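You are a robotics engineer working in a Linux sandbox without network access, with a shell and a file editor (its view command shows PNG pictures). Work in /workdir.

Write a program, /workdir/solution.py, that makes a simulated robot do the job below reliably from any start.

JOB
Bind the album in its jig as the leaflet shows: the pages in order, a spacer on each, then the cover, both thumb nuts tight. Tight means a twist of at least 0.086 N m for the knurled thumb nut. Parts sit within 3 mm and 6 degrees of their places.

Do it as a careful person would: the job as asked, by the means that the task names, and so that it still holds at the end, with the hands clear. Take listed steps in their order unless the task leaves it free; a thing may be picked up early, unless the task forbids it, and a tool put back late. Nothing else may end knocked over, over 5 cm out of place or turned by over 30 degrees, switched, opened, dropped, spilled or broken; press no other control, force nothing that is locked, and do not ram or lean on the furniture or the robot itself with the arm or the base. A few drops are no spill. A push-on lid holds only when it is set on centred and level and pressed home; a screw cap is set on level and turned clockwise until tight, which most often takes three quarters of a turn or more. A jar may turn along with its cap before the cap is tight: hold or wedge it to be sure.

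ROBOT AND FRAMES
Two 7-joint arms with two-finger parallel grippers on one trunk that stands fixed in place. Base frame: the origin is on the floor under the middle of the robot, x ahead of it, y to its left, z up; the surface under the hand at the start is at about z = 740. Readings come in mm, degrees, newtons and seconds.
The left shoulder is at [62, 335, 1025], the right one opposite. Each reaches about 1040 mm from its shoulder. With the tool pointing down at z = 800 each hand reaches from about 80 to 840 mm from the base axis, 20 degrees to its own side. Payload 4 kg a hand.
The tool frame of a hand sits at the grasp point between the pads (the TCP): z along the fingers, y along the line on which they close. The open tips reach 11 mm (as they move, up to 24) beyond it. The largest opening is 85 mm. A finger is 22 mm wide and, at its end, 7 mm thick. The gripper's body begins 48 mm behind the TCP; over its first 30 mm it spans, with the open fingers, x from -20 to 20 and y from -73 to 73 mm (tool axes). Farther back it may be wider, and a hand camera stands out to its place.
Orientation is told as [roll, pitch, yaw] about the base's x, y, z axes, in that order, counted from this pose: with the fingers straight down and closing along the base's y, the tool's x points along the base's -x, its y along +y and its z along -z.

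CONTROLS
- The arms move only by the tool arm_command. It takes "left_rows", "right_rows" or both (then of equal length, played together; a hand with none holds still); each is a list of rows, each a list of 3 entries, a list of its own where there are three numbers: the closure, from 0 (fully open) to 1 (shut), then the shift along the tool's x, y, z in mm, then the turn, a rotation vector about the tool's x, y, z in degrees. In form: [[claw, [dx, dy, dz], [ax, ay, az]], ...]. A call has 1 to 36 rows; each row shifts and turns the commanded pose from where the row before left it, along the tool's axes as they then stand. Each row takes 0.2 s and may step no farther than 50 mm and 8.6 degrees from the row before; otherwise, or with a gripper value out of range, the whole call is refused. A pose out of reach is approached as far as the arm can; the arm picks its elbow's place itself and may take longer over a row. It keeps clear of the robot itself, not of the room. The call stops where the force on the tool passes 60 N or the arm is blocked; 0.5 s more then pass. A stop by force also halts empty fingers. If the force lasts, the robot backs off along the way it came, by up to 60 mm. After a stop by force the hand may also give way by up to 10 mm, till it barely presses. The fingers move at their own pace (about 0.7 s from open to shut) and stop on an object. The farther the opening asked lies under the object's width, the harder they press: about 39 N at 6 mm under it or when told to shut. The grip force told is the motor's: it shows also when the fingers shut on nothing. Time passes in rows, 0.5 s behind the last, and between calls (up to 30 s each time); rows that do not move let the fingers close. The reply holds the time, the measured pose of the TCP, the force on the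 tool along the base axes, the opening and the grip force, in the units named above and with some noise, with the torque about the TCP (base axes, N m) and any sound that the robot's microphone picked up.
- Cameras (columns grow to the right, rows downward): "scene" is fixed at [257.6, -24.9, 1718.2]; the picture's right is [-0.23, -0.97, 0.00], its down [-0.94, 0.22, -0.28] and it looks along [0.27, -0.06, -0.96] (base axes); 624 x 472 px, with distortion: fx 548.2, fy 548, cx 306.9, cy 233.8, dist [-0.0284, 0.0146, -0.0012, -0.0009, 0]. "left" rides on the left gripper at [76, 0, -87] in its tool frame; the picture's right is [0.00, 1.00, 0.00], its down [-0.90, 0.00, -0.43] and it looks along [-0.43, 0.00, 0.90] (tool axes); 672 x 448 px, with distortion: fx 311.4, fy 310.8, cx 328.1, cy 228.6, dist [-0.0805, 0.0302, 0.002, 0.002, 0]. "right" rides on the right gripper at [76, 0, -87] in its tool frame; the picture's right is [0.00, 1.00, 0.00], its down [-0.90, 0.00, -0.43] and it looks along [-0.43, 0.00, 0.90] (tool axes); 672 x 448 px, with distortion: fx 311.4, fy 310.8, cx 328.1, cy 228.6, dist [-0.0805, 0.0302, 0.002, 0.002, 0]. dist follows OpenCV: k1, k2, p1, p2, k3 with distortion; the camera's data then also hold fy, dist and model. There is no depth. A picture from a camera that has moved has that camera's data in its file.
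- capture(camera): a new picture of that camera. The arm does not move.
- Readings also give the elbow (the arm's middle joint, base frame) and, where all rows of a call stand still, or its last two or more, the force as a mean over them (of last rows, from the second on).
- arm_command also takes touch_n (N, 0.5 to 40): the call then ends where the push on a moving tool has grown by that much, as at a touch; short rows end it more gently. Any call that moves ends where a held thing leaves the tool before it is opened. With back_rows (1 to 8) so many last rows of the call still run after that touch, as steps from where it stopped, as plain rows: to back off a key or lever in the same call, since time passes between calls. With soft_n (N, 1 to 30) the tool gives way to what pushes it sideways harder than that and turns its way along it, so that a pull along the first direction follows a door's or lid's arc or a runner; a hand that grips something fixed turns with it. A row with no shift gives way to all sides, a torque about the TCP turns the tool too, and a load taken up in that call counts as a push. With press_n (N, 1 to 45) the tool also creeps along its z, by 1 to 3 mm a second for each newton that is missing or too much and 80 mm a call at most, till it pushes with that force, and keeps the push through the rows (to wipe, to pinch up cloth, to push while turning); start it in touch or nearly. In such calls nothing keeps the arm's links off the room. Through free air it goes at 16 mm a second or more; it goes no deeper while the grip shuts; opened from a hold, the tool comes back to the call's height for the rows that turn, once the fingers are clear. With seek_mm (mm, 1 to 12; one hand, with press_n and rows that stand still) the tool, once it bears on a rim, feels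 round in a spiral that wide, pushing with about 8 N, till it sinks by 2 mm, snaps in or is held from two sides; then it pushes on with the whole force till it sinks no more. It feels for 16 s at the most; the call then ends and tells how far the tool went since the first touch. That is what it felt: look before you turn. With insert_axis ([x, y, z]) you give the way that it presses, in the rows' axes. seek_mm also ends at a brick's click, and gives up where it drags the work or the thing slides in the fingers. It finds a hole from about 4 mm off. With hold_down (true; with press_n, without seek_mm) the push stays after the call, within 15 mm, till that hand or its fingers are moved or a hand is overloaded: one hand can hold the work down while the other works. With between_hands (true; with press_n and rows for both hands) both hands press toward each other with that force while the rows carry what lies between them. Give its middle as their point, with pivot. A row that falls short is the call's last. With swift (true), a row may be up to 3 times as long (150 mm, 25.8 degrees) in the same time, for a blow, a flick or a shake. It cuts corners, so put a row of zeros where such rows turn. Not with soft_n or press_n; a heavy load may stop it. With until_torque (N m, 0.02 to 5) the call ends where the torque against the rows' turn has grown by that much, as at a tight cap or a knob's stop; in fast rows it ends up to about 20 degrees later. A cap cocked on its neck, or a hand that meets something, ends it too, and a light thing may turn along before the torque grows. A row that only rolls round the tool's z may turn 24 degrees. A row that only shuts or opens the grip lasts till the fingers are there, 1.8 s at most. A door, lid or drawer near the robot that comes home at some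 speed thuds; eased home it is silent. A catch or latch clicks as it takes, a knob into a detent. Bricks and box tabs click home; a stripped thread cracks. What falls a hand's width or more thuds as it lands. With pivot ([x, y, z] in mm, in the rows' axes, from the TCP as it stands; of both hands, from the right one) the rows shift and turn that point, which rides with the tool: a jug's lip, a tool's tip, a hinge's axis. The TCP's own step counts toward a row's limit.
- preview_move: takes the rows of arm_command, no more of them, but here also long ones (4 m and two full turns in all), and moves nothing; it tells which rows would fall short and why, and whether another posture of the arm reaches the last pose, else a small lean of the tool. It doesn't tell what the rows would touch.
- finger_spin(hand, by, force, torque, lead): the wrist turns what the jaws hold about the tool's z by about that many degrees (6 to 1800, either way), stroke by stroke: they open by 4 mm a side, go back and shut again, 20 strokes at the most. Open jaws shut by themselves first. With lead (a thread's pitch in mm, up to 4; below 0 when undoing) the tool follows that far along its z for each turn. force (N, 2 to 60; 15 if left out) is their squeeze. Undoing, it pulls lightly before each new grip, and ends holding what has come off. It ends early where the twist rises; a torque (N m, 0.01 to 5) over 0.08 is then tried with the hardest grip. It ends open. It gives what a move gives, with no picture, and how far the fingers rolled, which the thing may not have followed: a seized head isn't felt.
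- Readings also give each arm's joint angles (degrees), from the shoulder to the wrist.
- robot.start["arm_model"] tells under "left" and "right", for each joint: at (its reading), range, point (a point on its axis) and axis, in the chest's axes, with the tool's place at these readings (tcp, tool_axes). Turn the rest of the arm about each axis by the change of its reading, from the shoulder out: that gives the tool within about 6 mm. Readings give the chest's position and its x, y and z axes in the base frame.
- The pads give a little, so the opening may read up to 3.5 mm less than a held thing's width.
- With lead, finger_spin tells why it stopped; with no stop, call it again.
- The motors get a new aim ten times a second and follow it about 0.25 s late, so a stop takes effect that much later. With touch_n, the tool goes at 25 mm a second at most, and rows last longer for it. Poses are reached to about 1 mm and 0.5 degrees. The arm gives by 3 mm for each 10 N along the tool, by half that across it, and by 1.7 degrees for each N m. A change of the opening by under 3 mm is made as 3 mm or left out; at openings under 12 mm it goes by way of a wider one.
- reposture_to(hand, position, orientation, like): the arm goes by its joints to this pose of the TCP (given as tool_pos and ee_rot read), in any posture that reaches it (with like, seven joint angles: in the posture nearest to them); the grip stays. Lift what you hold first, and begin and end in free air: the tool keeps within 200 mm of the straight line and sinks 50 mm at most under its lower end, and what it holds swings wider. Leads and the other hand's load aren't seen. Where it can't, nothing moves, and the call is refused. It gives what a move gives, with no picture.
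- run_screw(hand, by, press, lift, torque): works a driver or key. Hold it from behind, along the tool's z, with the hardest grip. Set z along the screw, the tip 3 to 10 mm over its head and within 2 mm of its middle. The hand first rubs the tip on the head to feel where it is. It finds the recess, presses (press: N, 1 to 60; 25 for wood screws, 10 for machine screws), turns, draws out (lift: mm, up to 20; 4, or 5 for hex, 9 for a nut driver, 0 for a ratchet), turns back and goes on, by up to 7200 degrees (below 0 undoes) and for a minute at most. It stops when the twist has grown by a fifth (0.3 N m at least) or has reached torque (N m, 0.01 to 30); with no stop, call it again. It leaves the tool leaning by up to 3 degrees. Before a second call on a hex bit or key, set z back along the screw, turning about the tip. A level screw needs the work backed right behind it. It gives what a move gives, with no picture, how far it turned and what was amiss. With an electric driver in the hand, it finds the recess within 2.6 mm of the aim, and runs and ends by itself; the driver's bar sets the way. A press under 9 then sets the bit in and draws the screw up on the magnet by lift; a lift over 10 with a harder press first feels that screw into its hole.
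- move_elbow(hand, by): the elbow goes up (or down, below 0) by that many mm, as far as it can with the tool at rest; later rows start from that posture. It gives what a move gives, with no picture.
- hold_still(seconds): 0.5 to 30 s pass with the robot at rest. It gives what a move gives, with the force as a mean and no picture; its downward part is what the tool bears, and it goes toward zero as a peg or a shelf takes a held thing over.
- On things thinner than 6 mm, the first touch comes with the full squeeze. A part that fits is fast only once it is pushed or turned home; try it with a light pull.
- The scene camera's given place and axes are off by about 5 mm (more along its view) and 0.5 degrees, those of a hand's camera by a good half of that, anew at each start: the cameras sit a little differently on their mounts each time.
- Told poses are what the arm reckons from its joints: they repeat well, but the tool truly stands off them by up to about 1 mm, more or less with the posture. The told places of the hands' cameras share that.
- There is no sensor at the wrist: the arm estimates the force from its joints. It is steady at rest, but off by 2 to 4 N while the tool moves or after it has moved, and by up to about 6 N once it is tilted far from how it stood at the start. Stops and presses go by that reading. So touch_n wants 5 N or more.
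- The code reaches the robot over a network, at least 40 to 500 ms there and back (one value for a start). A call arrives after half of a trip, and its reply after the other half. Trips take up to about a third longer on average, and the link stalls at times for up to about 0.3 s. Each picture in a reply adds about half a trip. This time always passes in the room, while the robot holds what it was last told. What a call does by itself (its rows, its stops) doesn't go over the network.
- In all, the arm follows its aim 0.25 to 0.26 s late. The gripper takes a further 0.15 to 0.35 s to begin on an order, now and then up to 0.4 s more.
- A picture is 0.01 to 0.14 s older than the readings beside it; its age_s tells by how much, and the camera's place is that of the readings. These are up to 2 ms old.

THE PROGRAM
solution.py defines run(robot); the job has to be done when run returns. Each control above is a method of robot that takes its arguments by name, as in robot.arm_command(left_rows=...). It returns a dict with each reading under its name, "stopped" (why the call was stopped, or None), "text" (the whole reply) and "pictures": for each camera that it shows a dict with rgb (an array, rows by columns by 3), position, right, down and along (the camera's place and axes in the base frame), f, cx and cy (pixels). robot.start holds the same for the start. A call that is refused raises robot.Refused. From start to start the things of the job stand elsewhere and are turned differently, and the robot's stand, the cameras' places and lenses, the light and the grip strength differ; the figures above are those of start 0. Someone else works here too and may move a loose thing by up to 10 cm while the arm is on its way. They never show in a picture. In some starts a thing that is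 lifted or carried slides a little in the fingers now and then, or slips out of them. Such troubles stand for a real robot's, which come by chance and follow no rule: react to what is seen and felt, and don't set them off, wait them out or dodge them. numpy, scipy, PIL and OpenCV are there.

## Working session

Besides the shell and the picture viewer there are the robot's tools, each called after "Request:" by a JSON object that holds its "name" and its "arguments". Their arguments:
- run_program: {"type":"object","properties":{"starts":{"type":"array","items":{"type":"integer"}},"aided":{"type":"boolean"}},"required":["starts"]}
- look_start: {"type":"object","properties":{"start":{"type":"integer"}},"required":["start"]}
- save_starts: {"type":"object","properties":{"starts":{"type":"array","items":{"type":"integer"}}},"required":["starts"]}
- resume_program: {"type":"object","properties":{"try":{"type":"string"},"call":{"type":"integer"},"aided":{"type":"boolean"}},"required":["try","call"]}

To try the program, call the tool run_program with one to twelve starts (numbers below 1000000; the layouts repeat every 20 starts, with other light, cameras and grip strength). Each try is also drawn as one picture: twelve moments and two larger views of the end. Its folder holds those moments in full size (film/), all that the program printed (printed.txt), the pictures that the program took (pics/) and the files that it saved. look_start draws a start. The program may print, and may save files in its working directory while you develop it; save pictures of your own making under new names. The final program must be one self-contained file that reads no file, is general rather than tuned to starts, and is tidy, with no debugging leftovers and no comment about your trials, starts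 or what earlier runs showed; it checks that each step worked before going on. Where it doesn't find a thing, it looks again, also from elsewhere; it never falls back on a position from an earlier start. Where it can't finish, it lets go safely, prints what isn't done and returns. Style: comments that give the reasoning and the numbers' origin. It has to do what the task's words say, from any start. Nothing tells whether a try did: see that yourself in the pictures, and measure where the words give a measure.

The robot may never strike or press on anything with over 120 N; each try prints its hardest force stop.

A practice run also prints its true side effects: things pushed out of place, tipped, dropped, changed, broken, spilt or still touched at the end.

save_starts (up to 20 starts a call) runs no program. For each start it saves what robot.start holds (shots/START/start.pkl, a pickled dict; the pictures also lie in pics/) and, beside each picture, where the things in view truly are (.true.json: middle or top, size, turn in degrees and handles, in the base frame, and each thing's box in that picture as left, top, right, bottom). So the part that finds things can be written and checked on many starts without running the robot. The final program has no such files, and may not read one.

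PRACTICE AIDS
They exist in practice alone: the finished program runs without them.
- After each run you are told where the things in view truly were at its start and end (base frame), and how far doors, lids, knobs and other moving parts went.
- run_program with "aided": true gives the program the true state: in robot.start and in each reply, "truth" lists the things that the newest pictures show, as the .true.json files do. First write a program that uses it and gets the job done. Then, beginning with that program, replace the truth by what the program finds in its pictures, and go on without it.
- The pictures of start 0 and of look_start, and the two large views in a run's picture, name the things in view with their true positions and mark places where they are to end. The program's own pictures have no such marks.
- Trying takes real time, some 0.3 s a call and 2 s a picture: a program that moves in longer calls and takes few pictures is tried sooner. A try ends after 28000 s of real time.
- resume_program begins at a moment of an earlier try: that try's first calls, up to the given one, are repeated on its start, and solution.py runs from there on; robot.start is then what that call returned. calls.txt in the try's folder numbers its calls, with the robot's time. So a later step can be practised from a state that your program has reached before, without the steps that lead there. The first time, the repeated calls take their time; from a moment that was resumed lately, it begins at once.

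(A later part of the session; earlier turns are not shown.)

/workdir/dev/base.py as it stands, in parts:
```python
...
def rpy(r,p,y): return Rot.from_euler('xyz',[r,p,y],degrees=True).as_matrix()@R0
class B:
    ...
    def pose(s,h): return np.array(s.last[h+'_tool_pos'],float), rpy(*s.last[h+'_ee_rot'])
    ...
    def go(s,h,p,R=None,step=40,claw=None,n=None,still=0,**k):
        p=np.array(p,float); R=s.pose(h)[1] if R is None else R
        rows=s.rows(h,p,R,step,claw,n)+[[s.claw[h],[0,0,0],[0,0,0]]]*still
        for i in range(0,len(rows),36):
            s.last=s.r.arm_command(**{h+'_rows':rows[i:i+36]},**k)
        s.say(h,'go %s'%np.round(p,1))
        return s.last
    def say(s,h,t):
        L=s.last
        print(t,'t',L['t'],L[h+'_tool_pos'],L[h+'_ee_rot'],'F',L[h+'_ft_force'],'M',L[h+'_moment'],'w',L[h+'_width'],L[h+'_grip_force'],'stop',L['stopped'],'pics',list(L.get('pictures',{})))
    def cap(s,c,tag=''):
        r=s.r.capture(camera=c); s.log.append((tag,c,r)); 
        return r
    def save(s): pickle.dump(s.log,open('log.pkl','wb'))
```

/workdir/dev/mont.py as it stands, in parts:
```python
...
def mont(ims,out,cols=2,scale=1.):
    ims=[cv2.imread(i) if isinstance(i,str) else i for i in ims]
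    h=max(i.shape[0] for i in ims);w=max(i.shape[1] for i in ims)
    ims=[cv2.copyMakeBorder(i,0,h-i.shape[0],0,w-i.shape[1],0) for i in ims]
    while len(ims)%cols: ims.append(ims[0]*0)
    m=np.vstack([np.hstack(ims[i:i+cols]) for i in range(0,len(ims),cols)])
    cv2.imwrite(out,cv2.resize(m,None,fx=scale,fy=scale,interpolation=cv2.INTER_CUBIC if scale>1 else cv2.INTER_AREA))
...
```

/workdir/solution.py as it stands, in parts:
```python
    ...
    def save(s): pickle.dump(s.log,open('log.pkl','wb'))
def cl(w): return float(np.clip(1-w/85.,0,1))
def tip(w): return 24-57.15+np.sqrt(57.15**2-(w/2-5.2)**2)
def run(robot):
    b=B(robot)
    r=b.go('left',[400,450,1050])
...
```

```bash
cd /workdir; grep -v '^right\|^ght\|^$' runs/004_start0/printed.txt | cut -c1-170 | sed 's/stop None pics \[\]//; s/ pics \[\]//' | grep -v '^go \[ 400. -150.  7[89]' | head -75
```

```text
go [ 400.  450. 1050.] t 3.9 [401.1, 449.1, 1050.0] [0.0, 0.0, 0.0] F [0.4, 1.1, -0.6] M [-0.17, 0.05, -0.15] w 85.3 0.0 
go [ 400. -150.  850.] t 6.3 [398.9, -150.1, 849.7] [-0.1, -0.1, 0.0] F [-0.2, -0.2, 2.9] M [0.14, -0.28, 0.18] w 85.3 0.1 
go [ 400.  -150.   766.1] t 8.3 [400.6, -149.5, 766.4] [0.0, -0.1, 0.0] F [-0.4, -0.4, 3.0] M [0.01, -0.23, 0.23] w 85.3 0.0 
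go [ 400.  -150.   753.1] t 11.5 [400.7, -149.6, 759.0] [0.0, 0.0, 0.1] F [-1.0, -1.1, 4.8] M [0.14, -0.18, 0.03] w 85.3 0.3 stop stopped in row 12 (right hand): the forc
  still t 12.6 [400.7, -149.5, 759.0] [0.0, 0.0, 0.1] F [-1.1, -1.0, 4.5] M [0.15, -0.2, 0.01] w 85.3 0.2 
  W 85 85.3 tip 11.0 model 10.019665275514939 F 4.5
go [ 400.  -150.   773.8] t 15.2 [400.2, -150.3, 773.7] [-0.3, -0.1, 0.1] F [-1.3, 0.7, 1.3] M [-0.1, -0.32, 0.13] w 62.3 0.0 
go [ 400.  -150.   760.8] t 18.2 [400.5, -150.4, 766.4] [0.2, 0.3, 0.1] F [-2.1, 1.1, 3.2] M [-0.14, -0.34, 0.24] w 62.3 0.1 stop stopped in row 11 (right hand): the forc
  still t 19.3 [400.5, -150.4, 766.5] [0.2, 0.3, 0.1] F [-1.9, 0.9, 2.9] M [-0.14, -0.34, 0.23] w 62.3 0.3 
  W 62 62.3 tip 18.5 model 17.768758822265106 F 2.9
go [ 400.  -150.   775.7] t 21.8 [399.4, -149.5, 775.4] [-0.4, -0.1, 0.1] F [-1.4, 0.3, 3.7] M [0.03, -0.28, 0.04] w 54.4 0.1 
go [ 400.  -150.   762.7] t 24.7 [399.6, -149.5, 768.0] [-0.1, -0.1, -0.3] F [-0.5, -0.2, 4.0] M [0.0, -0.08, 0.28] w 54.4 0.1 stop stopped in row 10 (right hand): the fo
  still t 25.9 [399.6, -149.5, 768.0] [-0.1, -0.1, -0.3] F [-0.5, -0.2, 3.9] M [-0.02, -0.08, 0.28] w 54.4 0.1 
  W 54 54.4 tip 20.0 model 19.595829219000812 F 3.9
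go [ 400.  -150.   779.2] t 28.3 [399.8, -150.0, 779.3] [0.1, 0.3, -0.2] F [0.1, 1.1, 2.3] M [-0.18, -0.04, 0.08] w 30.2 0.1 
go [ 400.  -150.   766.2] t 31.5 [399.7, -149.6, 771.4] [0.0, 0.0, 0.0] F [-0.2, -0.2, 3.0] M [0.01, 0.03, 0.17] w 30.2 0.0 stop stopped in row 12 (right hand): the force
  still t 32.6 [399.7, -149.7, 771.5] [0.0, 0.0, 0.0] F [-0.2, -0.1, 2.7] M [0.0, 0.04, 0.17] w 30.2 0.1 
  W 30 30.2 tip 23.5 model 23.13598848736691 F 2.7
go [ 400.  -150.   779.9] t 35.1 [400.0, -150.2, 779.9] [0.0, 0.0, 0.0] F [-0.5, 0.7, 2.9] M [-0.14, -0.11, 0.13] w 15.8 0.0 
go [ 400.  -150.   766.9] t 38.1 [400.1, -149.6, 772.3] [0.0, 0.0, 0.0] F [0.7, 1.2, 3.6] M [-0.18, 0.0, 0.08] w 15.8 0.2 stop stopped in row 11 (right hand): the force o
  still t 39.2 [400.2, -149.5, 772.3] [0.0, 0.0, 0.0] F [0.7, 1.2, 3.3] M [-0.19, -0.01, 0.07] w 15.8 0.1 
  W 16 15.8 tip 24.299999999999955 model 23.93618484362044 F 3.3
go [ 400.  -150.   779.8] t 41.7 [400.0, -149.7, 779.3] [0.0, 0.0, 0.1] F [-0.5, 0.3, 4.2] M [-0.12, -0.15, 0.23] w 0.0 29.4 
go [ 400.  -150.   766.8] t 44.9 [400.0, -150.0, 771.8] [0.0, 0.0, 0.1] F [-0.5, -0.2, 4.6] M [0.07, -0.08, 0.31] w 0.0 29.4 stop stopped in row 11 (right hand): the forc
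  still t 46.0 [400.1, -150.0, 771.8] [0.0, 0.0, 0.1] F [-0.4, -0.4, 4.1] M [0.07, -0.07, 0.31] w 0.0 29.1 
  W 0 0.0 tip 23.799999999999955 model 23.762937896404544 F 4.1
go [ 520.7 -298.   830. ] t 48.5 [520.2, -298.7, 828.4] [0.3, 0.5, 1.8] F [-2.4, 0.0, 2.2] M [0.05, -0.39, 0.14] w 70.9 0.1 
go [ 520.7 -298.   776.7] t 50.1 [520.6, -298.6, 777.1] [-0.5, 0.0, 1.8] F [-0.5, -1.2, 3.4] M [0.17, -0.02, 0.05] w 70.9 0.0 
go [ 520.7 -298.   776.7] t 52.1 [520.7, -297.1, 777.1] [0.0, -0.1, 2.3] F [-1.2, -1.6, 3.2] M [0.18, -0.21, 0.02] w 54.0 18.1 
go [ 520.7 -298.   812.7] t 53.8 [521.2, -298.6, 813.0] [0.1, -0.2, 1.8] F [-0.8, 0.9, 1.6] M [-0.03, -0.15, 0.08] w 54.0 18.1 
go [ 520.  -105.   810.7] t 56.1 [518.9, -105.2, 810.3] [0.1, -0.1, 0.1] F [0.0, -0.5, 1.5] M [-0.03, 0.02, 0.18] w 54.0 17.7 
go [520.  -80.  807.7] t 57.3 [520.7, -79.4, 807.4] [-0.1, 0.5, -0.1] F [-2.1, -0.6, 3.2] M [0.12, -0.33, 0.21] w 54.0 18.3 
go [520.  -80.  778.7] t 61.4 [520.6, -79.6, 783.1] [0.2, -0.1, 0.0] F [-0.8, 0.6, 3.4] M [-0.22, -0.3, 0.27] w 49.0 0.4 stop stopped in row 15 (right hand): the held thi
t_ee_rot: [0.2, -0.1, 0.0]
go [520.6 -79.6 783.1] t 63.7 [520.6, -79.6, 783.1] [0.2, -0.1, 0.0] F [-0.6, 0.5, 2.3] M [-0.2, -0.31, 0.27] w 62.6 0.0 
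go [520. -80. 830.] t 65.1 [519.8, -79.8, 829.8] [0.3, -0.2, 0.0] F [-0.1, 0.7, 0.2] M [-0.05, -0.1, 0.19] w 62.6 0.1 
[{'name': 'pink album page', 'centre': [520.0, -84.0, 762.0], 'size': [62.0, 116.0, 5.0], 'yaw': -90.0, 'tilt': 0, 'foot_top_z': [760.0, 765.0]}, {'name': 'back cover', '
go [ 520. -378.  830.] t 67.6 [519.7, -378.5, 830.1] [0.2, 0.1, 0.1] F [-1.6, 2.0, 1.5] M [-0.18, -0.13, 0.08] w 31.7 0.0 
go [ 520.  -378.   780.9] t 69.4 [519.9, -378.7, 780.8] [-0.1, 0.1, 0.1] F [-1.3, 0.1, 2.9] M [-0.05, -0.29, 0.17] w 31.7 0.1 
go [ 520.  -378.   780.9] t 72.0 [520.3, -377.5, 781.1] [-0.2, -0.3, -0.3] F [-0.5, 0.1, 3.1] M [0.05, -0.21, 0.25] w 15.8 18.9 
go [ 520.  -378.   816.9] t 73.4 [520.0, -378.1, 817.3] [0.0, 0.1, 0.2] F [-1.3, 0.4, 1.2] M [0.02, -0.25, 0.18] w 15.8 19.1 
go [520.  -86.  814.9] t 76.4 [520.3, -85.8, 814.5] [-0.2, 0.1, 0.2] F [-2.4, -0.8, 1.6] M [0.11, -0.49, 0.21] w 15.8 18.9 
go [520.  -61.  811.9] t 77.6 [520.5, -61.1, 811.9] [0.1, 0.0, -0.3] F [-1.0, -0.8, 2.3] M [0.15, -0.1, 0.2] w 15.8 18.7 
go [520.  -61.  785.9] t 81.6 [520.6, -60.9, 788.8] [0.1, 0.0, -0.3] F [-0.4, 1.3, 4.7] M [-0.21, -0.11, 0.33] w 15.8 18.4 stop stopped in row 13 (right hand): the force 
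ee_rot: [0.1, 0.0, -0.3]
go [520.6 -60.9 788.8] t 83.9 [520.6, -60.6, 788.6] [0.1, 0.0, -0.3] F [-0.4, 2.8, 4.8] M [-0.26, -0.01, 0.29] w 24.1 0.1 
go [520. -61. 830.] t 85.2 [520.2, -61.4, 830.3] [0.1, -0.1, -0.3] F [-0.2, 0.1, 1.5] M [-0.01, -0.04, 0.31] w 24.1 0.0 
[{'name': 'pink album page', 'centre': [520.0, -85.0, 762.0], 'size': [62.0, 116.0, 5.0], 'yaw': -90.0, 'tilt': 0, 'foot_top_z': [760.0, 765.0]}, {'name': 'spacer strip',
go [519.2 191.  830. ] t 87.2 [519.6, 32.0, 829.5] [-0.2, -0.3, -0.6] F [-0.9, -0.2, 1.6] M [-0.03, -0.25, 0.25] w 78.1 0.1 
go [519.2 191.  774.8] t 88.0 [517.4, 33.9, 828.6] [-0.1, -0.3, -0.2] F [0.2, -0.1, 1.5] M [-0.02, -0.2, 0.23] w 78.1 0.0 
go [519.2 191.  774.8] t 89.5 [517.8, 35.7, 828.5] [-0.1, -0.3, -0.2] F [-0.3, -0.4, 1.3] M [-0.14, -0.23, 0.13] w 58.0 0.1 
go [519.2 191.  810.8] t 90.6 [517.2, 36.5, 828.2] [-0.2, -0.3, -0.2] F [-0.8, 0.1, 1.6] M [0.01, -0.34, 0.16] w 58.0 0.1 
go [ 520.  -109.   808.8] t 92.4 [520.2, -108.8, 807.8] [0.3, -0.2, 0.3] F [-0.5, 1.3, 2.8] M [-0.16, -0.1, 0.14] w 58.0 0.1 
go [520.  -84.  805.8] t 93.6 [519.7, -84.2, 805.9] [-0.1, 0.5, -0.3] F [-0.5, -0.4, 1.2] M [0.19, -0.19, 0.13] w 58.0 0.1 
go [520.  -84.  782.8] t 96.9 [520.2, -83.7, 783.9] [-0.1, 0.0, 0.2] F [-1.2, 1.6, 4.7] M [-0.17, -0.16, 0.12] w 58.0 0.6 
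t_ee_rot: [-0.1, 0.0, 0.2]
go [520.2 -83.7 783.9] t 99.2 [520.1, -83.7, 782.9] [-0.1, 0.0, 0.2] F [-0.9, 1.7, 3.1] M [-0.21, -0.24, 0.1] w 69.8 0.1 
go [520. -84. 830.] t 100.7 [519.6, -84.4, 830.5] [-0.1, 0.0, 0.2] F [-1.1, 1.1, 0.5] M [-0.03, -0.32, 0.08] w 69.8 0.1 
[{'name': 'pink album page', 'centre': [520.0, -85.0, 762.0], 'size': [62.0, 116.0, 5.0], 'yaw': -90.0, 'tilt': 0, 'foot_top_z': [760.0, 765.0]}, {'name': 'spacer strip',
go [520. 117. 830.] t 102.4 [518.0, 39.7, 829.6] [0.0, 0.0, 0.5] F [-0.8, -0.6, 1.5] M [0.07, -0.21, 0.25] w 32.0 0.0 
go [520.  117.  780.9] t 103.3 [517.9, 40.2, 828.5] [0.1, -0.1, 0.5] F [-1.5, 0.2, 1.2] M [0.0, -0.39, 0.27] w 32.0 0.0 
go [520.  117.  780.9] t 104.8 [518.0, 41.7, 828.3] [0.1, 0.0, 1.0] F [-1.2, -0.5, 0.6] M [0.12, -0.42, 0.24] w 11.9 0.1 
go [520.  117.  816.9] t 105.9 [516.4, 44.4, 827.1] [0.1, -0.1, 1.5] F [-1.0, -1.5, 1.6] M [0.12, -0.29, 0.11] w 11.9 0.1 
go [520.  -86.  814.9] t 107.8 [519.4, -86.2, 815.2] [0.1, 0.0, -0.1] F [-1.1, 2.1, 2.4] M [-0.16, -0.23, 0.19] w 11.9 0.1 
go [520.  -61.  811.9] t 109.1 [519.9, -61.1, 811.2] [-0.2, 0.0, -0.1] F [-0.2, 0.3, 3.0] M [-0.01, -0.19, 0.28] w 11.9 0.1 
go [520.  -61.  791.9] t 111.9 [519.9, -61.1, 792.8] [-0.1, 0.0, -0.1] F [-0.1, 1.6, 3.0] M [-0.18, -0.06, 0.07] w 11.9 0.1 
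_ee_rot: [-0.1, 0.0, -0.1]
go [519.9 -61.1 792.8] t 114.1 [520.0, -61.2, 792.8] [-0.1, 0.0, -0.1] F [-0.1, 1.6, 3.0] M [-0.18, -0.07, 0.07] w 24.1 0.0 
go [520. -61. 830.] t 115.4 [520.2, -61.3, 830.3] [-0.1, 0.0, -0.1] F [-1.8, -0.1, 0.4] M [0.09, -0.44, 0.16] w 24.1 0.0 
[{'name': 'pink album page', 'centre': [520.0, -85.0, 762.0], 'size': [62.0, 116.0, 5.0], 'yaw': -90.0, 'tilt': 0, 'foot_top_z': [760.0, 765.0]}, {'name': 'spacer strip',
go [520.3  48.  830. ] t 118.0 [518.8, 46.9, 829.8] [0.6, -0.2, 1.5] F [-2.1, -1.4, 2.1] M [0.12, -0.18, 0.07] w 70.6 0.1 
go [520.3  48.  776.7] t 118.8 [519.1, 46.5, 829.8] [0.6, -0.2, 1.5] F [-2.1, -1.6, 2.2] M [0.14, -0.19, 0.08] w 70.6 0.0 
go [520.3  48.  776.7] t 120.0 [517.7, 49.1, 794.2] [0.2, 0.0, 2.0] F [-0.6, 0.2, 2.8] M [0.02, -0.19, 0.23] w 50.4 0.0 
go [520.3  48.  812.7] t 121.2 [518.5, 47.9, 799.7] [0.1, -0.1, 2.0] F [-1.4, 0.7, 1.7] M [-0.1, -0.4, 0.08] w 50.4 0.0 
go [ 520.  -105.   810.7] t 123.2 [519.1, -105.1, 810.6] [0.2, -0.2, -0.2] F [-1.0, 1.2, 2.3] M [-0.33, -0.2, 0.19] w 50.4 0.1 
```

View /workdir/runs/004_start0/film.png

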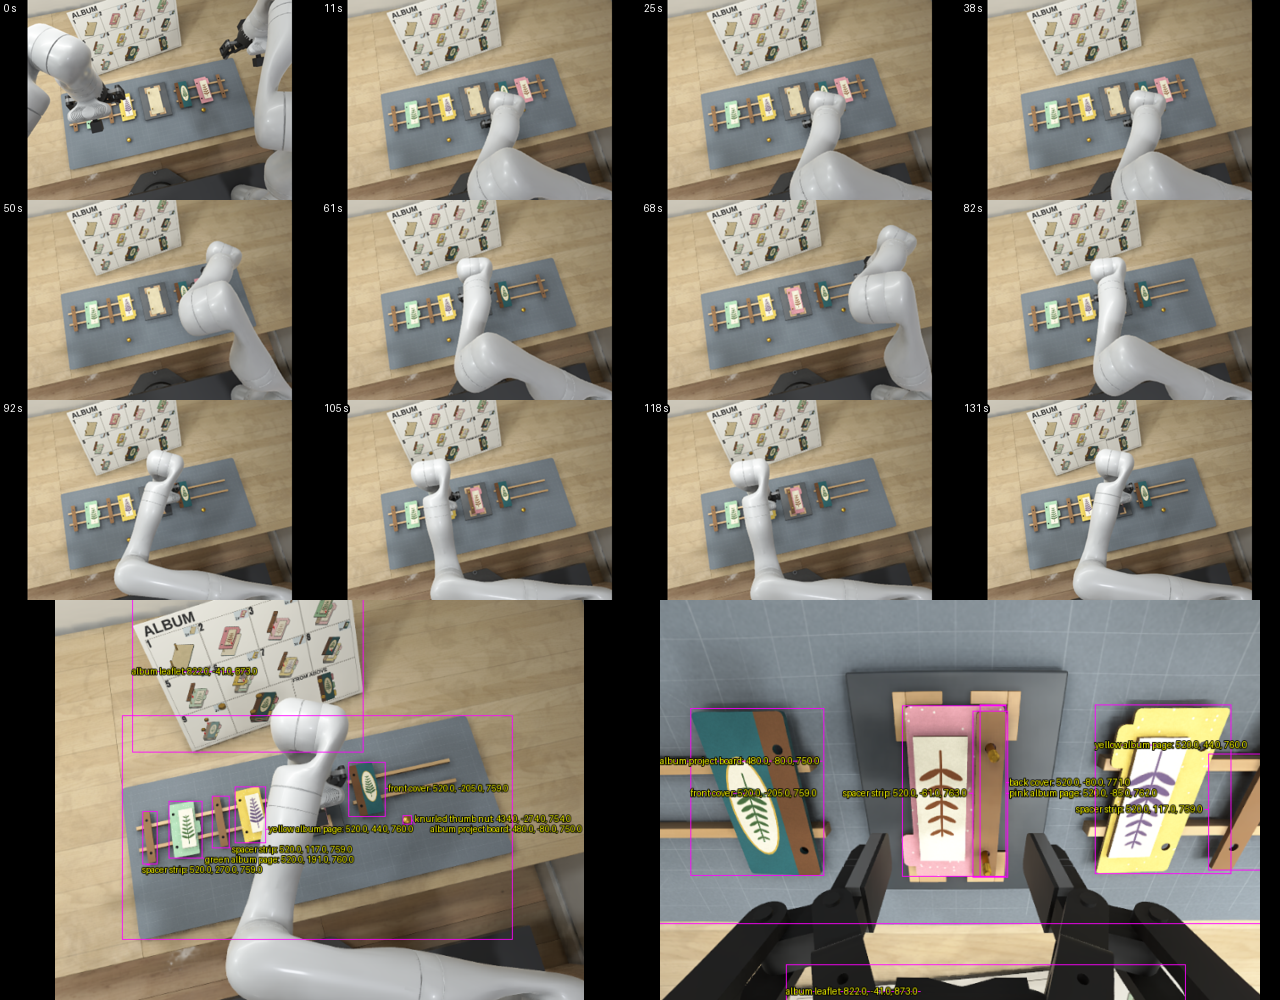

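```bash
cd /workdir; grep -n "held thi" runs/004_start0/printed.txt | cut -c120-500; grep "stopped in row 13" runs/004_start0/printed.txt | cut -c120-500; cat > /tmp/t.py <<'E'
import sys; sys.path.insert(0,'dev')
from cam import *; from mont import mont
L=pickle.load(open('runs/004_start0/log.pkl','rb'))
ims=[l[2]['pictures']['right']['rgb'][60:420,170:500,::-1] for l in L[6:20]]
print([l[0] for l in L[6:20]])
mont([ims[i] for i in (1,2,3,4,5,8,9,10,11,12)],'/tmp/a.png',5,1.15)
E
python3 /tmp/t.py
```

```text
 0.4 stop stopped in row 15 (right hand): the held thing left the tool; the commanded pose is now the measured one pics []
8.4 stop stopped in row 13 (right hand): the force on the tool changed by as much as was asked; the commanded pose now lies on the row's line, as far along as the tool got pics []
['pre', 'grip', 'lift', 'beside', 'over', 'down', 'after', 'pre', 'grip', 'lift', 'beside', 'over', 'down', 'after']
```

View /tmp/a.png

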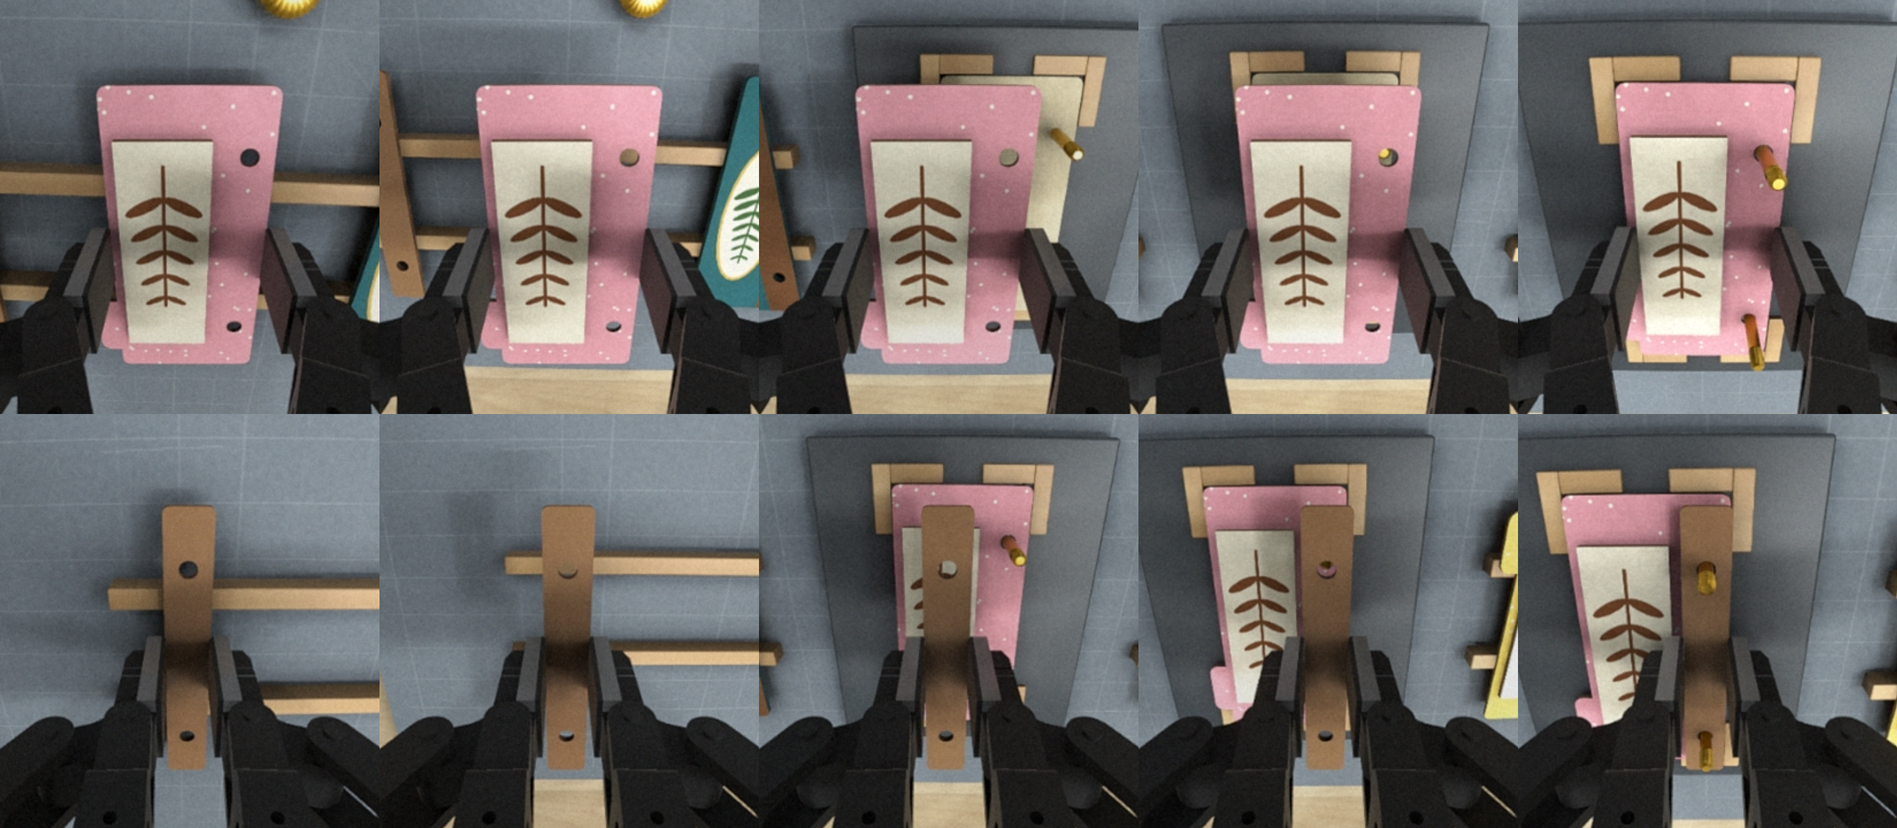

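```bash
cd /workdir; python3 - <<'E'
s=open('dev/base.py').read()
s=s.replace("""print(t,'t',L['t'],L[h+'_tool_pos'],L[h+'_ee_rot'],'F',L[h+'_ft_force'],'M',L[h+'_moment'],'w',L[h+'_width'],L[h+'_grip_force'],'stop',L['stopped'],'pics',list(L.get('pictures',{})))""",
"""print(t,L['t'],L[h+'_tool_pos'],L[h+'_ee_rot'],'F',L[h+'_ft_force'],'w',L[h+'_width'],L[h+'_grip_force'],'q',[round(x) for x in L[h+'_joint angles']],(L['stopped'] or '')[:70])""")
s+='''
def cl(w): return float(np.clip(1-w/85.,0,1))
def tip(w): return 24.3-57.15+np.sqrt(57.15**2-(w/2-5.6)**2)
'''
open('dev/base.py','w').write(s)
E
cat > dev/e3.py <<'E'
def run(robot):
    b=B(robot)
    b.go('left',[400,400,1050]); b.go('right',[400,-330,1050])
    for h,p in(('left',[400,400,1050]),('right',[400,-330,1050])):
        b.last=robot.reposture_to(hand=h,position=p,orientation=[0,0,180],like=[0,20,0,90,0,70,0]); b.say(h,'repo')
    h='right'
    b.go(h,[520,-130,1050]); b.cap(h,'survey')
    for yaw,p in((180,[520,-80,830]),(90,[520,-80,830]),(180,[520,-80,880]),(270,[520,-80,830]),(180,[500,-60,815])):
        b.go(h,p,rpy(0,0,yaw)); b.cap(h,'cal')
    for i in range(4): b.go(h,[500,-60,815],rpy(0,0,180))
    def place(h,y,yaw,vc,w,k):
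        a=np.radians(yaw); p=np.array([520-vc*np.sin(a),y+vc*np.cos(a)]); yaw+=180
        b.go(h,[*p,830],rpy(0,0,yaw),claw=cl(w+16))
        b.go(h,[*p,757+tip(w)],rpy(0,0,yaw),step=15)
        b.go(h,[*p,757+tip(w)],rpy(0,0,yaw),claw=cl(w-6),still=3)
        b.go(h,[*p,757+tip(w)+36],rpy(0,0,yaw),step=15)
        b.go(h,[520,-61+vc,757+tip(w)+33],rpy(0,0,180),step=30)
        b.go(h,[520,-61+vc,757+tip(w)+33],rpy(0,0,180),step=30)
        b.cap(h,'over%d'%k)
        r=b.go(h,[520,-61+vc,757+tip(w)+1.5+2.5*k],rpy(0,0,180),step=2,touch_n=6)
        b.go(h,b.pose(h)[0],claw=cl(w+8),still=3)
        b.go(h,[520,-61+vc,830],step=15)
        r=b.cap(h,'after%d'%k)
        print([(t['name'][:6],t['centre'],t['tilt'],t['foot_top_z']) for t in r['truth'] if abs(t['centre'][1]+75)<30 and 'board' not in t['name']])
    place(h,-279,2,-19,54,0)
    place(h,-378,0,0,16,1)
    b.go('left',[300,500,1050])
    place(h,214,-2,-23,62,2)
    place(h,117,0,0,16,3)
    place(h,67,1,-19,54,4)
    b.go(h,[400,-400,950])
    b.go('left',[450,270,900])
    place('left',270,0,0,16,5)
    b.go('left',[400,450,950])
    place(h,-186,-1,-19,54,6)
    b.go(h,[434,-274,830],claw=cl(34)); b.cap(h,'nut')
    b.go(h,[434,-274,750+tip(18)],step=15)
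    b.go(h,[434,-274,750+tip(18)],claw=cl(12),still=3); b.cap(h,'nutgrip')
    b.go(h,[434,-274,795+tip(18)],step=15)
    b.go(h,[484,-61,792+tip(18)],rpy(0,0,180));b.go(h,[484,-61,792+tip(18)],rpy(0,0,180)); b.cap(h,'nutover')
    b.save()
E
cat dev/base.py dev/e3.py > solution.py
```

```text
(no output)
```

Request:
{"name": "run_program", "arguments": {"starts": [0], "aided": true}}

```text
start 0: the program ran to its end; ended at 177 s after 110 calls; force stops 0; side effects: album nut is still touched; picture: runs/005_start0/film.png
truly, at the start (base frame, mm): pink album page middle [520.0, -302.0, 760.0], turned -88.0 degrees; spacer strip middle [520.0, 117.0, 759.0], turned -90.0 degrees; green album page middle [520.0, 191.0, 760.0], turned -92.0 degrees; spacer strip middle [520.0, 270.0, 759.0], turned -90.0 degrees; yellow album page middle [520.0, 44.0, 760.0], turned -89.0 degrees; spacer strip middle [520.0, -378.0, 759.0], turned -90.0 degrees; front cover middle [520.0, -205.0, 759.0], turned -91.0 degrees; knurled thumb nut middle [380.0, 63.0, 754.0], turned 29.0 degrees; knurled thumb nut middle [434.0, -274.0, 754.0], turned 7.0 degrees; back cover middle [520.0, -80.0, 771.0], turned -90.0 degrees; album project board middle [480.0, -80.0, 750.0], turned -90.0 degrees
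truly, at the end (base frame, mm): pink album page middle [520.0, -84.0, 762.0], turned -90.0 degrees; spacer strip middle [520.0, -61.0, 766.0], turned -90.0 degrees; green album page middle [520.0, 191.0, 760.0], turned -92.0 degrees; spacer strip middle [518.0, 93.0, 759.0], turned 90.0 degrees; yellow album page middle [520.0, -85.0, 769.0], turned -90.0 degrees; spacer strip middle [521.0, -61.0, 763.0], turned -90.0 degrees; front cover middle [521.0, -80.0, 773.0], turned -90.0 degrees; knurled thumb nut middle [380.0, 63.0, 754.0], turned 29.0 degrees; knurled thumb nut middle [485.0, -61.0, 796.0], turned 8.0 degrees; back cover middle [520.0, -80.0, 771.0], turned -90.0 degrees; album project board middle [480.0, -80.0, 750.0], turned -90.0 degrees; album leaflet middle [822.0, -41.0, 873.0], turned -82.0 degrees
, 0, [757.0, 786.0])]
go [400. 450. 950.] 151.1 [398.5, 448.9, 950.4] [0.1, -0.1, 179.6] F [0.0, -0.6, -2.1] w 24.5 0.0 q [-17, 13, 4, 110, -1, 56, 21] 
go [ 519.7 -205.   830. ] 153.9 [519.4, -206.2, 829.8] [0.2, 0.1, 178.9] F [-1.9, 0.8, 1.0] w 69.8 0.1 q [11, 37, -6, 98, 6, 45, -21] 
go [ 519.7 -205.   777.1] 155.3 [520.2, -204.7, 777.3] [-0.2, 0.1, 179.0] F [-0.6, 0.0, 2.3] w 69.8 0.1 q [11, 43, -6, 100, 6, 38, -21] 
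go [ 519.7 -205.   777.1] 158.0 [520.3, -204.8, 777.8] [0.2, 0.1, 179.0] F [-0.2, -0.2, 4.3] w 54.0 30.6 q [12, 43, -6, 100, 6, 38, -22] 
go [ 519.7 -205.   813.1] 159.2 [519.5, -204.8, 812.3] [0.1, -0.4, 178.9] F [0.4, 0.9, 0.9] w 54.0 30.2 q [11, 39, -6, 98, 6, 43, -21] 
go [520.  -80.  810.1] 160.9 [519.1, -79.4, 810.4] [0.0, 0.2, -179.6] F [-1.9, 0.5, 2.1] w 54.0 30.5 q [25, 44, -5, 89, 5, 48, -32] 
go [520.  -80.  810.1] 161.9 [519.6, -80.5, 810.0] [-0.1, 0.1, 179.9] F [-1.9, 0.6, 2.5] w 54.0 29.9 q [25, 44, -5, 89, 5, 48, -32] 
go [520.  -80.  793.6] 164.5 [519.7, -79.9, 794.2] [-0.1, 0.1, 179.9] F [-1.5, 0.4, 3.2] w 54.0 30.4 q [25, 45, -5, 89, 5, 46, -32] 
go [519.7 -79.9 794.2] 166.3 [519.9, -79.4, 793.7] [-0.2, -0.2, 180.0] F [-0.2, 0.9, 2.8] w 61.9 0.0 q [25, 45, -5, 89, 5, 46, -32] 
go [520. -80. 830.] 167.6 [520.0, -79.9, 830.4] [-0.2, -0.1, 179.9] F [-0.2, 1.8, 0.8] w 61.9 0.1 q [25, 42, -6, 87, 4, 51, -32] 
[('pink a', [520.0, -84.0, 762.0], 0, [760.0, 765.0]), ('spacer', [520.0, -61.0, 766.0], 0, [765.0, 768.0]), ('yellow', [520.0, -85.0, 769.0], 5, [764.0, 774.0]), ('spacer', [521.0, -61.0, 763.0], 0, [762.0, 765.0]), ('front ', [521.0, -80.0, 773.0], 5, [770.0, 777.0]), ('back c', [520.0, -80.0, 771.0], 0, [757.0, 786.0])]
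go [ 434. -274.  830.] 169.6 [433.3, -274.2, 830.5] [-0.4, 0.0, 180.0] F [-0.5, 0.4, 1.4] w 33.8 0.0 q [3, 28, -6, 117, 5, 35, -13] 
go [ 434.  -274.   774.2] 171.3 [433.9, -274.4, 773.1] [-0.2, -0.2, 180.0] F [0.0, 1.2, 3.4] w 33.8 0.0 q [5, 36, -5, 119, 6, 26, -14] 
go [ 434.  -274.   774.2] 172.7 [434.4, -273.5, 774.4] [-0.2, -0.2, 180.0] F [0.1, 0.5, 2.3] w 18.0 32.6 q [5, 36, -5, 119, 6, 26, -14] 
go [ 434.  -274.   819.2] 174.1 [434.3, -274.1, 819.3] [-0.2, -0.1, 180.0] F [-1.6, -0.6, 1.3] w 18.0 32.6 q [3, 30, -7, 117, 6, 34, -14] 
go [484.  -61.  816.2] 176.1 [483.5, -60.7, 815.9] [-0.2, -0.2, -180.0] F [-1.1, -1.1, 1.9] w 18.0 32.9 q [29, 41, -5, 93, 4, 46, -36] 
go [484.  -61.  816.2] 176.9 [485.5, -60.9, 816.5] [0.2, 0.2, 180.0] F [-1.3, -0.9, 2.5] w 18.0 32.0 q [29, 41, -5, 93, 5, 46, -36]
```

```bash
cd /workdir; cut -c1-215 runs/005_start0/printed.txt | sed 's/^go //; s/F \[[^]]*\]//' | sed -n '3,13p;17,23p;27,62p'; cat > /tmp/t.py <<'E'
import sys; sys.path.insert(0,'dev')
from cam import *; from mont import mont
L=pickle.load(open('runs/005_start0/log.pkl','rb'))
D={l[0]:l[2]['pictures'][l[1]]['rgb'][...,::-1] for l in L}
mont([D[k] for k in ('survey','over4','after6','nut','nutgrip','nutover')],'/tmp/a.png',3,1)
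E
python3 /tmp/t.py
```

```text
repo 13.5 [399.9, 400.2, 1050.2] [0.2, -0.1, -180.0]  w 85.3 0.1 q [-14, 6, -2, 99, 0, 75, 12] 
repo 22.9 [399.8, -330.1, 1050.0] [-0.1, 0.0, 179.8]  w 85.3 0.0 q [-3, 5, -3, 100, 0, 74, 0] 
[ 520. -130. 1050.] 24.8 [519.8, -129.3, 1049.4] [0.1, -0.1, -179.9]  w 85.3 0.0 q [16, 28, -14, 70, 6, 83, -28] 
[520. -80. 830.] 27.0 [519.7, -80.3, 829.5] [0.0, 0.0, -179.9]  w 85.3 0.1 q [22, 42, -11, 87, 9, 51, -36] 
[520. -80. 830.] 30.2 [519.8, -79.8, 830.2] [-0.1, -0.3, 89.7]  w 85.3 0.0 q [36, 42, 13, 88, -11, 51, -110] 
[520. -80. 880.] 33.4 [520.4, -79.6, 880.2] [0.1, 0.1, -179.6]  w 85.3 0.2 q [22, 39, -12, 84, 9, 58, -35] 
[520. -80. 830.] 36.6 [519.7, -80.1, 829.9] [-0.1, -0.3, -90.1]  w 85.3 0.1 q [10, 47, -32, 86, 28, 56, 39] 
[500. -60. 815.] 39.9 [500.4, -59.7, 816.3] [-0.4, 0.0, 179.7]  w 85.3 0.1 q [26, 43, -9, 90, 8, 48, -38] 
[500. -60. 815.] 40.9 [500.2, -60.6, 814.3] [0.1, -0.2, 179.9]  w 85.3 0.1 q [26, 43, -9, 89, 8, 48, -38] 
[500. -60. 815.] 41.7 [499.2, -59.4, 814.4] [0.3, 0.3, -179.6]  w 85.3 0.0 q [26, 43, -9, 90, 8, 48, -38] 
[500. -60. 815.] 42.7 [500.4, -59.7, 815.4] [-0.3, -0.1, 179.9]  w 85.3 0.0 q [26, 43, -9, 90, 8, 48, -38] 
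[ 520.7 -298.   777.1] 48.3 [520.8, -298.1, 777.0] [0.0, 0.1, -177.8]  w 54.0 29.5 q [-3, 42, -10, 103, 11, 36, -12] 
[ 520.7 -298.   813.1] 49.6 [520.7, -298.4, 813.1] [-0.1, -0.3, -178.3]  w 54.0 29.7 q [-4, 38, -11, 101, 10, 42, -11] 
[520.  -80.  810.1] 51.8 [519.7, -80.2, 809.0] [0.1, 0.2, -180.0]  w 54.0 28.6 q [24, 44, -8, 88, 8, 48, -35] 
[520.  -80.  810.1] 52.6 [519.2, -79.6, 810.0] [-0.1, 0.2, -179.9]  w 54.0 30.0 q [24, 44, -8, 88, 8, 48, -35] 
[520.  -80.  778.6] 56.7 [519.9, -79.7, 779.6] [0.4, 0.1, -179.9]  w 54.0 29.9 q [24, 47, -7, 89, 8, 45, -35] 
[519.9 -79.7 779.6] 58.5 [519.9, -79.4, 778.5] [0.4, 0.1, -179.9]  w 61.9 0.1 q [24, 47, -7, 89, 8, 44, -35] 
[520. -80. 830.] 59.9 [519.3, -80.0, 830.4] [0.4, 0.1, -180.0]  w 61.9 0.0 q [24, 42, -8, 87, 7, 51, -34] 
[ 520.  -378.   781.2] 65.2 [520.1, -378.1, 781.6] [0.2, 0.0, 179.7]  w 15.8 31.8 q [-12, 41, -9, 102, 10, 37, -4] 
[ 520.  -378.   817.2] 66.5 [520.3, -377.8, 817.6] [-0.2, 0.2, -179.8]  w 15.8 32.1 q [-13, 38, -10, 101, 9, 42, -2] 
[520.  -61.  814.2] 69.3 [521.0, -61.6, 813.1] [0.2, 0.0, 179.6]  w 15.8 32.1 q [25, 45, -8, 86, 8, 50, -36] 
[520.  -61.  814.2] 70.1 [520.2, -61.1, 814.5] [0.1, 0.0, -179.8]  w 15.8 31.8 q [25, 45, -8, 86, 8, 50, -36] 
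[520.  -61.  785.2] 74.0 [520.3, -60.7, 788.9] [0.2, 0.0, -179.8]  w 15.8 32.3 q [26, 47, -8, 87, 8, 47, -36] stopped in row 15 (right hand): the force on the tool changed by as mu
[520.3 -60.7 788.9] 75.9 [520.3, -60.8, 788.9] [-0.3, 0.1, -179.8]  w 24.1 0.1 q [25, 47, -8, 87, 8, 46, -36] 
[520. -61. 830.] 77.1 [519.5, -60.8, 829.5] [-0.4, 0.1, -179.8]  w 24.1 0.0 q [25, 43, -8, 86, 7, 52, -36] 
[('pink a', [519.0, -84.0, 762.0], 0, [760.0, 765.0]), ('spacer', [520.0, -60.0, 763.0], 0, [762.0, 765.0]), ('back c', [520.0, -80.0, 771.0], 0, [757.0, 786.0])]
[ 300.  500. 1050.] 78.9 [299.0, 499.9, 1049.8] [0.3, 0.0, -179.9]  w 85.3 0.1 q [-26, -1, 9, 107, 0, 74, 36] 
[519.2 191.  830. ] 80.9 [520.4, 190.6, 829.5] [0.3, -0.1, 178.0]  w 78.5 0.0 q [47, 67, -5, 33, 5, 81, -52] 
[519.2 191.  775.3] 82.5 [518.3, 191.0, 775.1] [-0.2, -0.1, 178.1]  w 78.5 0.1 q [47, 69, -5, 38, 5, 73, -52] 
[519.2 191.  775.3] 83.9 [520.1, 191.8, 775.9] [-0.3, -0.1, 178.0]  w 56.5 0.5 q [47, 69, -5, 37, 5, 74, -52] 
[519.2 191.  811.3] 85.3 [518.9, 190.8, 811.7] [0.2, -0.2, 177.5]  w 56.5 0.1 q [47, 68, -5, 35, 5, 78, -52] 
[520.  -84.  808.3] 87.9 [520.1, -83.8, 808.9] [0.0, 0.5, -179.8]  w 56.5 0.0 q [23, 44, -8, 89, 8, 47, -34] 
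[520.  -84.  808.3] 88.8 [520.9, -84.0, 808.1] [0.0, 0.0, -179.8]  w 56.5 0.1 q [23, 44, -8, 89, 8, 48, -34] 
[520.  -84.  781.8] 92.7 [519.6, -83.9, 784.3] [-0.1, 0.0, -179.8]  w 56.5 0.0 q [23, 46, -8, 90, 8, 45, -34] stopped in row 14 (right hand): the force on the tool changed by as mu
[519.6 -83.9 784.3] 94.5 [519.4, -84.9, 784.3] [0.0, 0.0, -179.8]  w 70.6 0.0 q [23, 46, -8, 90, 8, 45, -34] 
[520. -84. 830.] 96.0 [520.7, -83.2, 829.6] [-0.1, 0.0, -179.8]  w 70.6 0.1 q [23, 42, -8, 88, 7, 51, -34] 
[('pink a', [519.0, -84.0, 762.0], 0, [760.0, 765.0]), ('spacer', [520.0, -60.0, 763.0], 0, [762.0, 765.0]), ('back c', [520.0, -80.0, 771.0], 0, [757.0, 786.0])]
[520. 117. 830.] 98.0 [520.1, 116.4, 828.3] [0.4, -0.2, 180.0]  w 32.4 0.1 q [42, 57, -6, 55, 6, 69, -47] 
[520.  117.  781.2] 99.4 [520.6, 117.6, 781.8] [-0.2, -0.1, 180.0]  w 32.4 0.1 q [41, 60, -6, 58, 6, 62, -47] 
[520.  117.  781.2] 100.8 [519.9, 117.2, 781.3] [-0.1, 0.2, 180.0]  w 15.8 32.8 q [42, 60, -6, 58, 6, 62, -48] 
[520.  117.  817.2] 102.1 [519.7, 116.9, 817.0] [0.3, -0.4, 179.9]  w 15.8 32.9 q [42, 58, -6, 56, 6, 67, -47] 
[520.  -61.  814.2] 104.0 [519.6, -61.2, 814.3] [-0.2, 0.5, 180.0]  w 15.8 32.8 q [26, 44, -8, 87, 8, 49, -36] 
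[520.  -61.  814.2] 104.8 [520.8, -60.1, 813.9] [0.2, -0.2, 180.0]  w 15.8 32.9 q [26, 45, -8, 85, 8, 51, -36] 
[520.  -61.  790.2] 108.0 [519.8, -61.8, 789.8] [-0.3, 0.0, 180.0]  w 15.8 32.5 q [25, 47, -8, 87, 8, 47, -36] 
[519.8 -61.8 789.8] 110.1 [519.8, -61.8, 789.9] [-0.3, 0.0, 180.0]  w 24.1 0.1 q [25, 47, -8, 87, 8, 47, -36] 
[520. -61. 830.] 111.3 [519.4, -61.0, 830.3] [-0.3, 0.0, 180.0]  w 24.1 0.1 q [25, 43, -8, 86, 7, 52, -36] 
[('pink a', [519.0, -84.0, 762.0], 0, [760.0, 765.0]), ('spacer', [519.0, -61.0, 766.0], 0, [765.0, 768.0]), ('spacer', [520.0, -60.0, 763.0], 0, [762.0, 765.0]), ('back c', [520.0, -80.0, 771.0], 0, [757.0, 786.0])
[520.3  48.  830. ] 113.2 [520.7, 48.2, 829.7] [-0.1, -0.1, -179.2]  w 69.8 0.1 q [36, 50, -7, 69, 6, 61, -43] 
[520.3  48.  777.1] 114.7 [520.6, 47.9, 777.6] [0.2, 0.0, -178.9]  w 69.8 0.1 q [36, 55, -7, 71, 7, 54, -43] 
[520.3  48.  777.1] 116.1 [520.5, 47.6, 776.6] [0.2, 0.0, -178.9]  w 54.0 30.0 q [36, 55, -7, 72, 7, 54, -43] 
[520.3  48.  813.1] 117.5 [519.9, 47.8, 812.8] [-0.2, 0.0, -178.9]  w 54.0 30.3 q [36, 52, -7, 71, 6, 58, -42] 
[520.  -80.  810.1] 119.3 [519.5, -80.8, 811.0] [0.1, 0.1, -179.9]  w 54.0 30.9 q [24, 44, -8, 88, 8, 48, -35] 
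[520.  -80.  810.1] 120.1 [519.4, -79.1, 809.9] [0.0, 0.1, 179.6]  w 54.0 29.9 q [24, 44, -8, 88, 8, 48, -35] 
[520.  -80.  788.6] 123.2 [520.5, -80.6, 788.6] [0.1, 0.1, -179.9]  w 54.0 29.7 q [24, 46, -8, 89, 8, 46, -35] 
```

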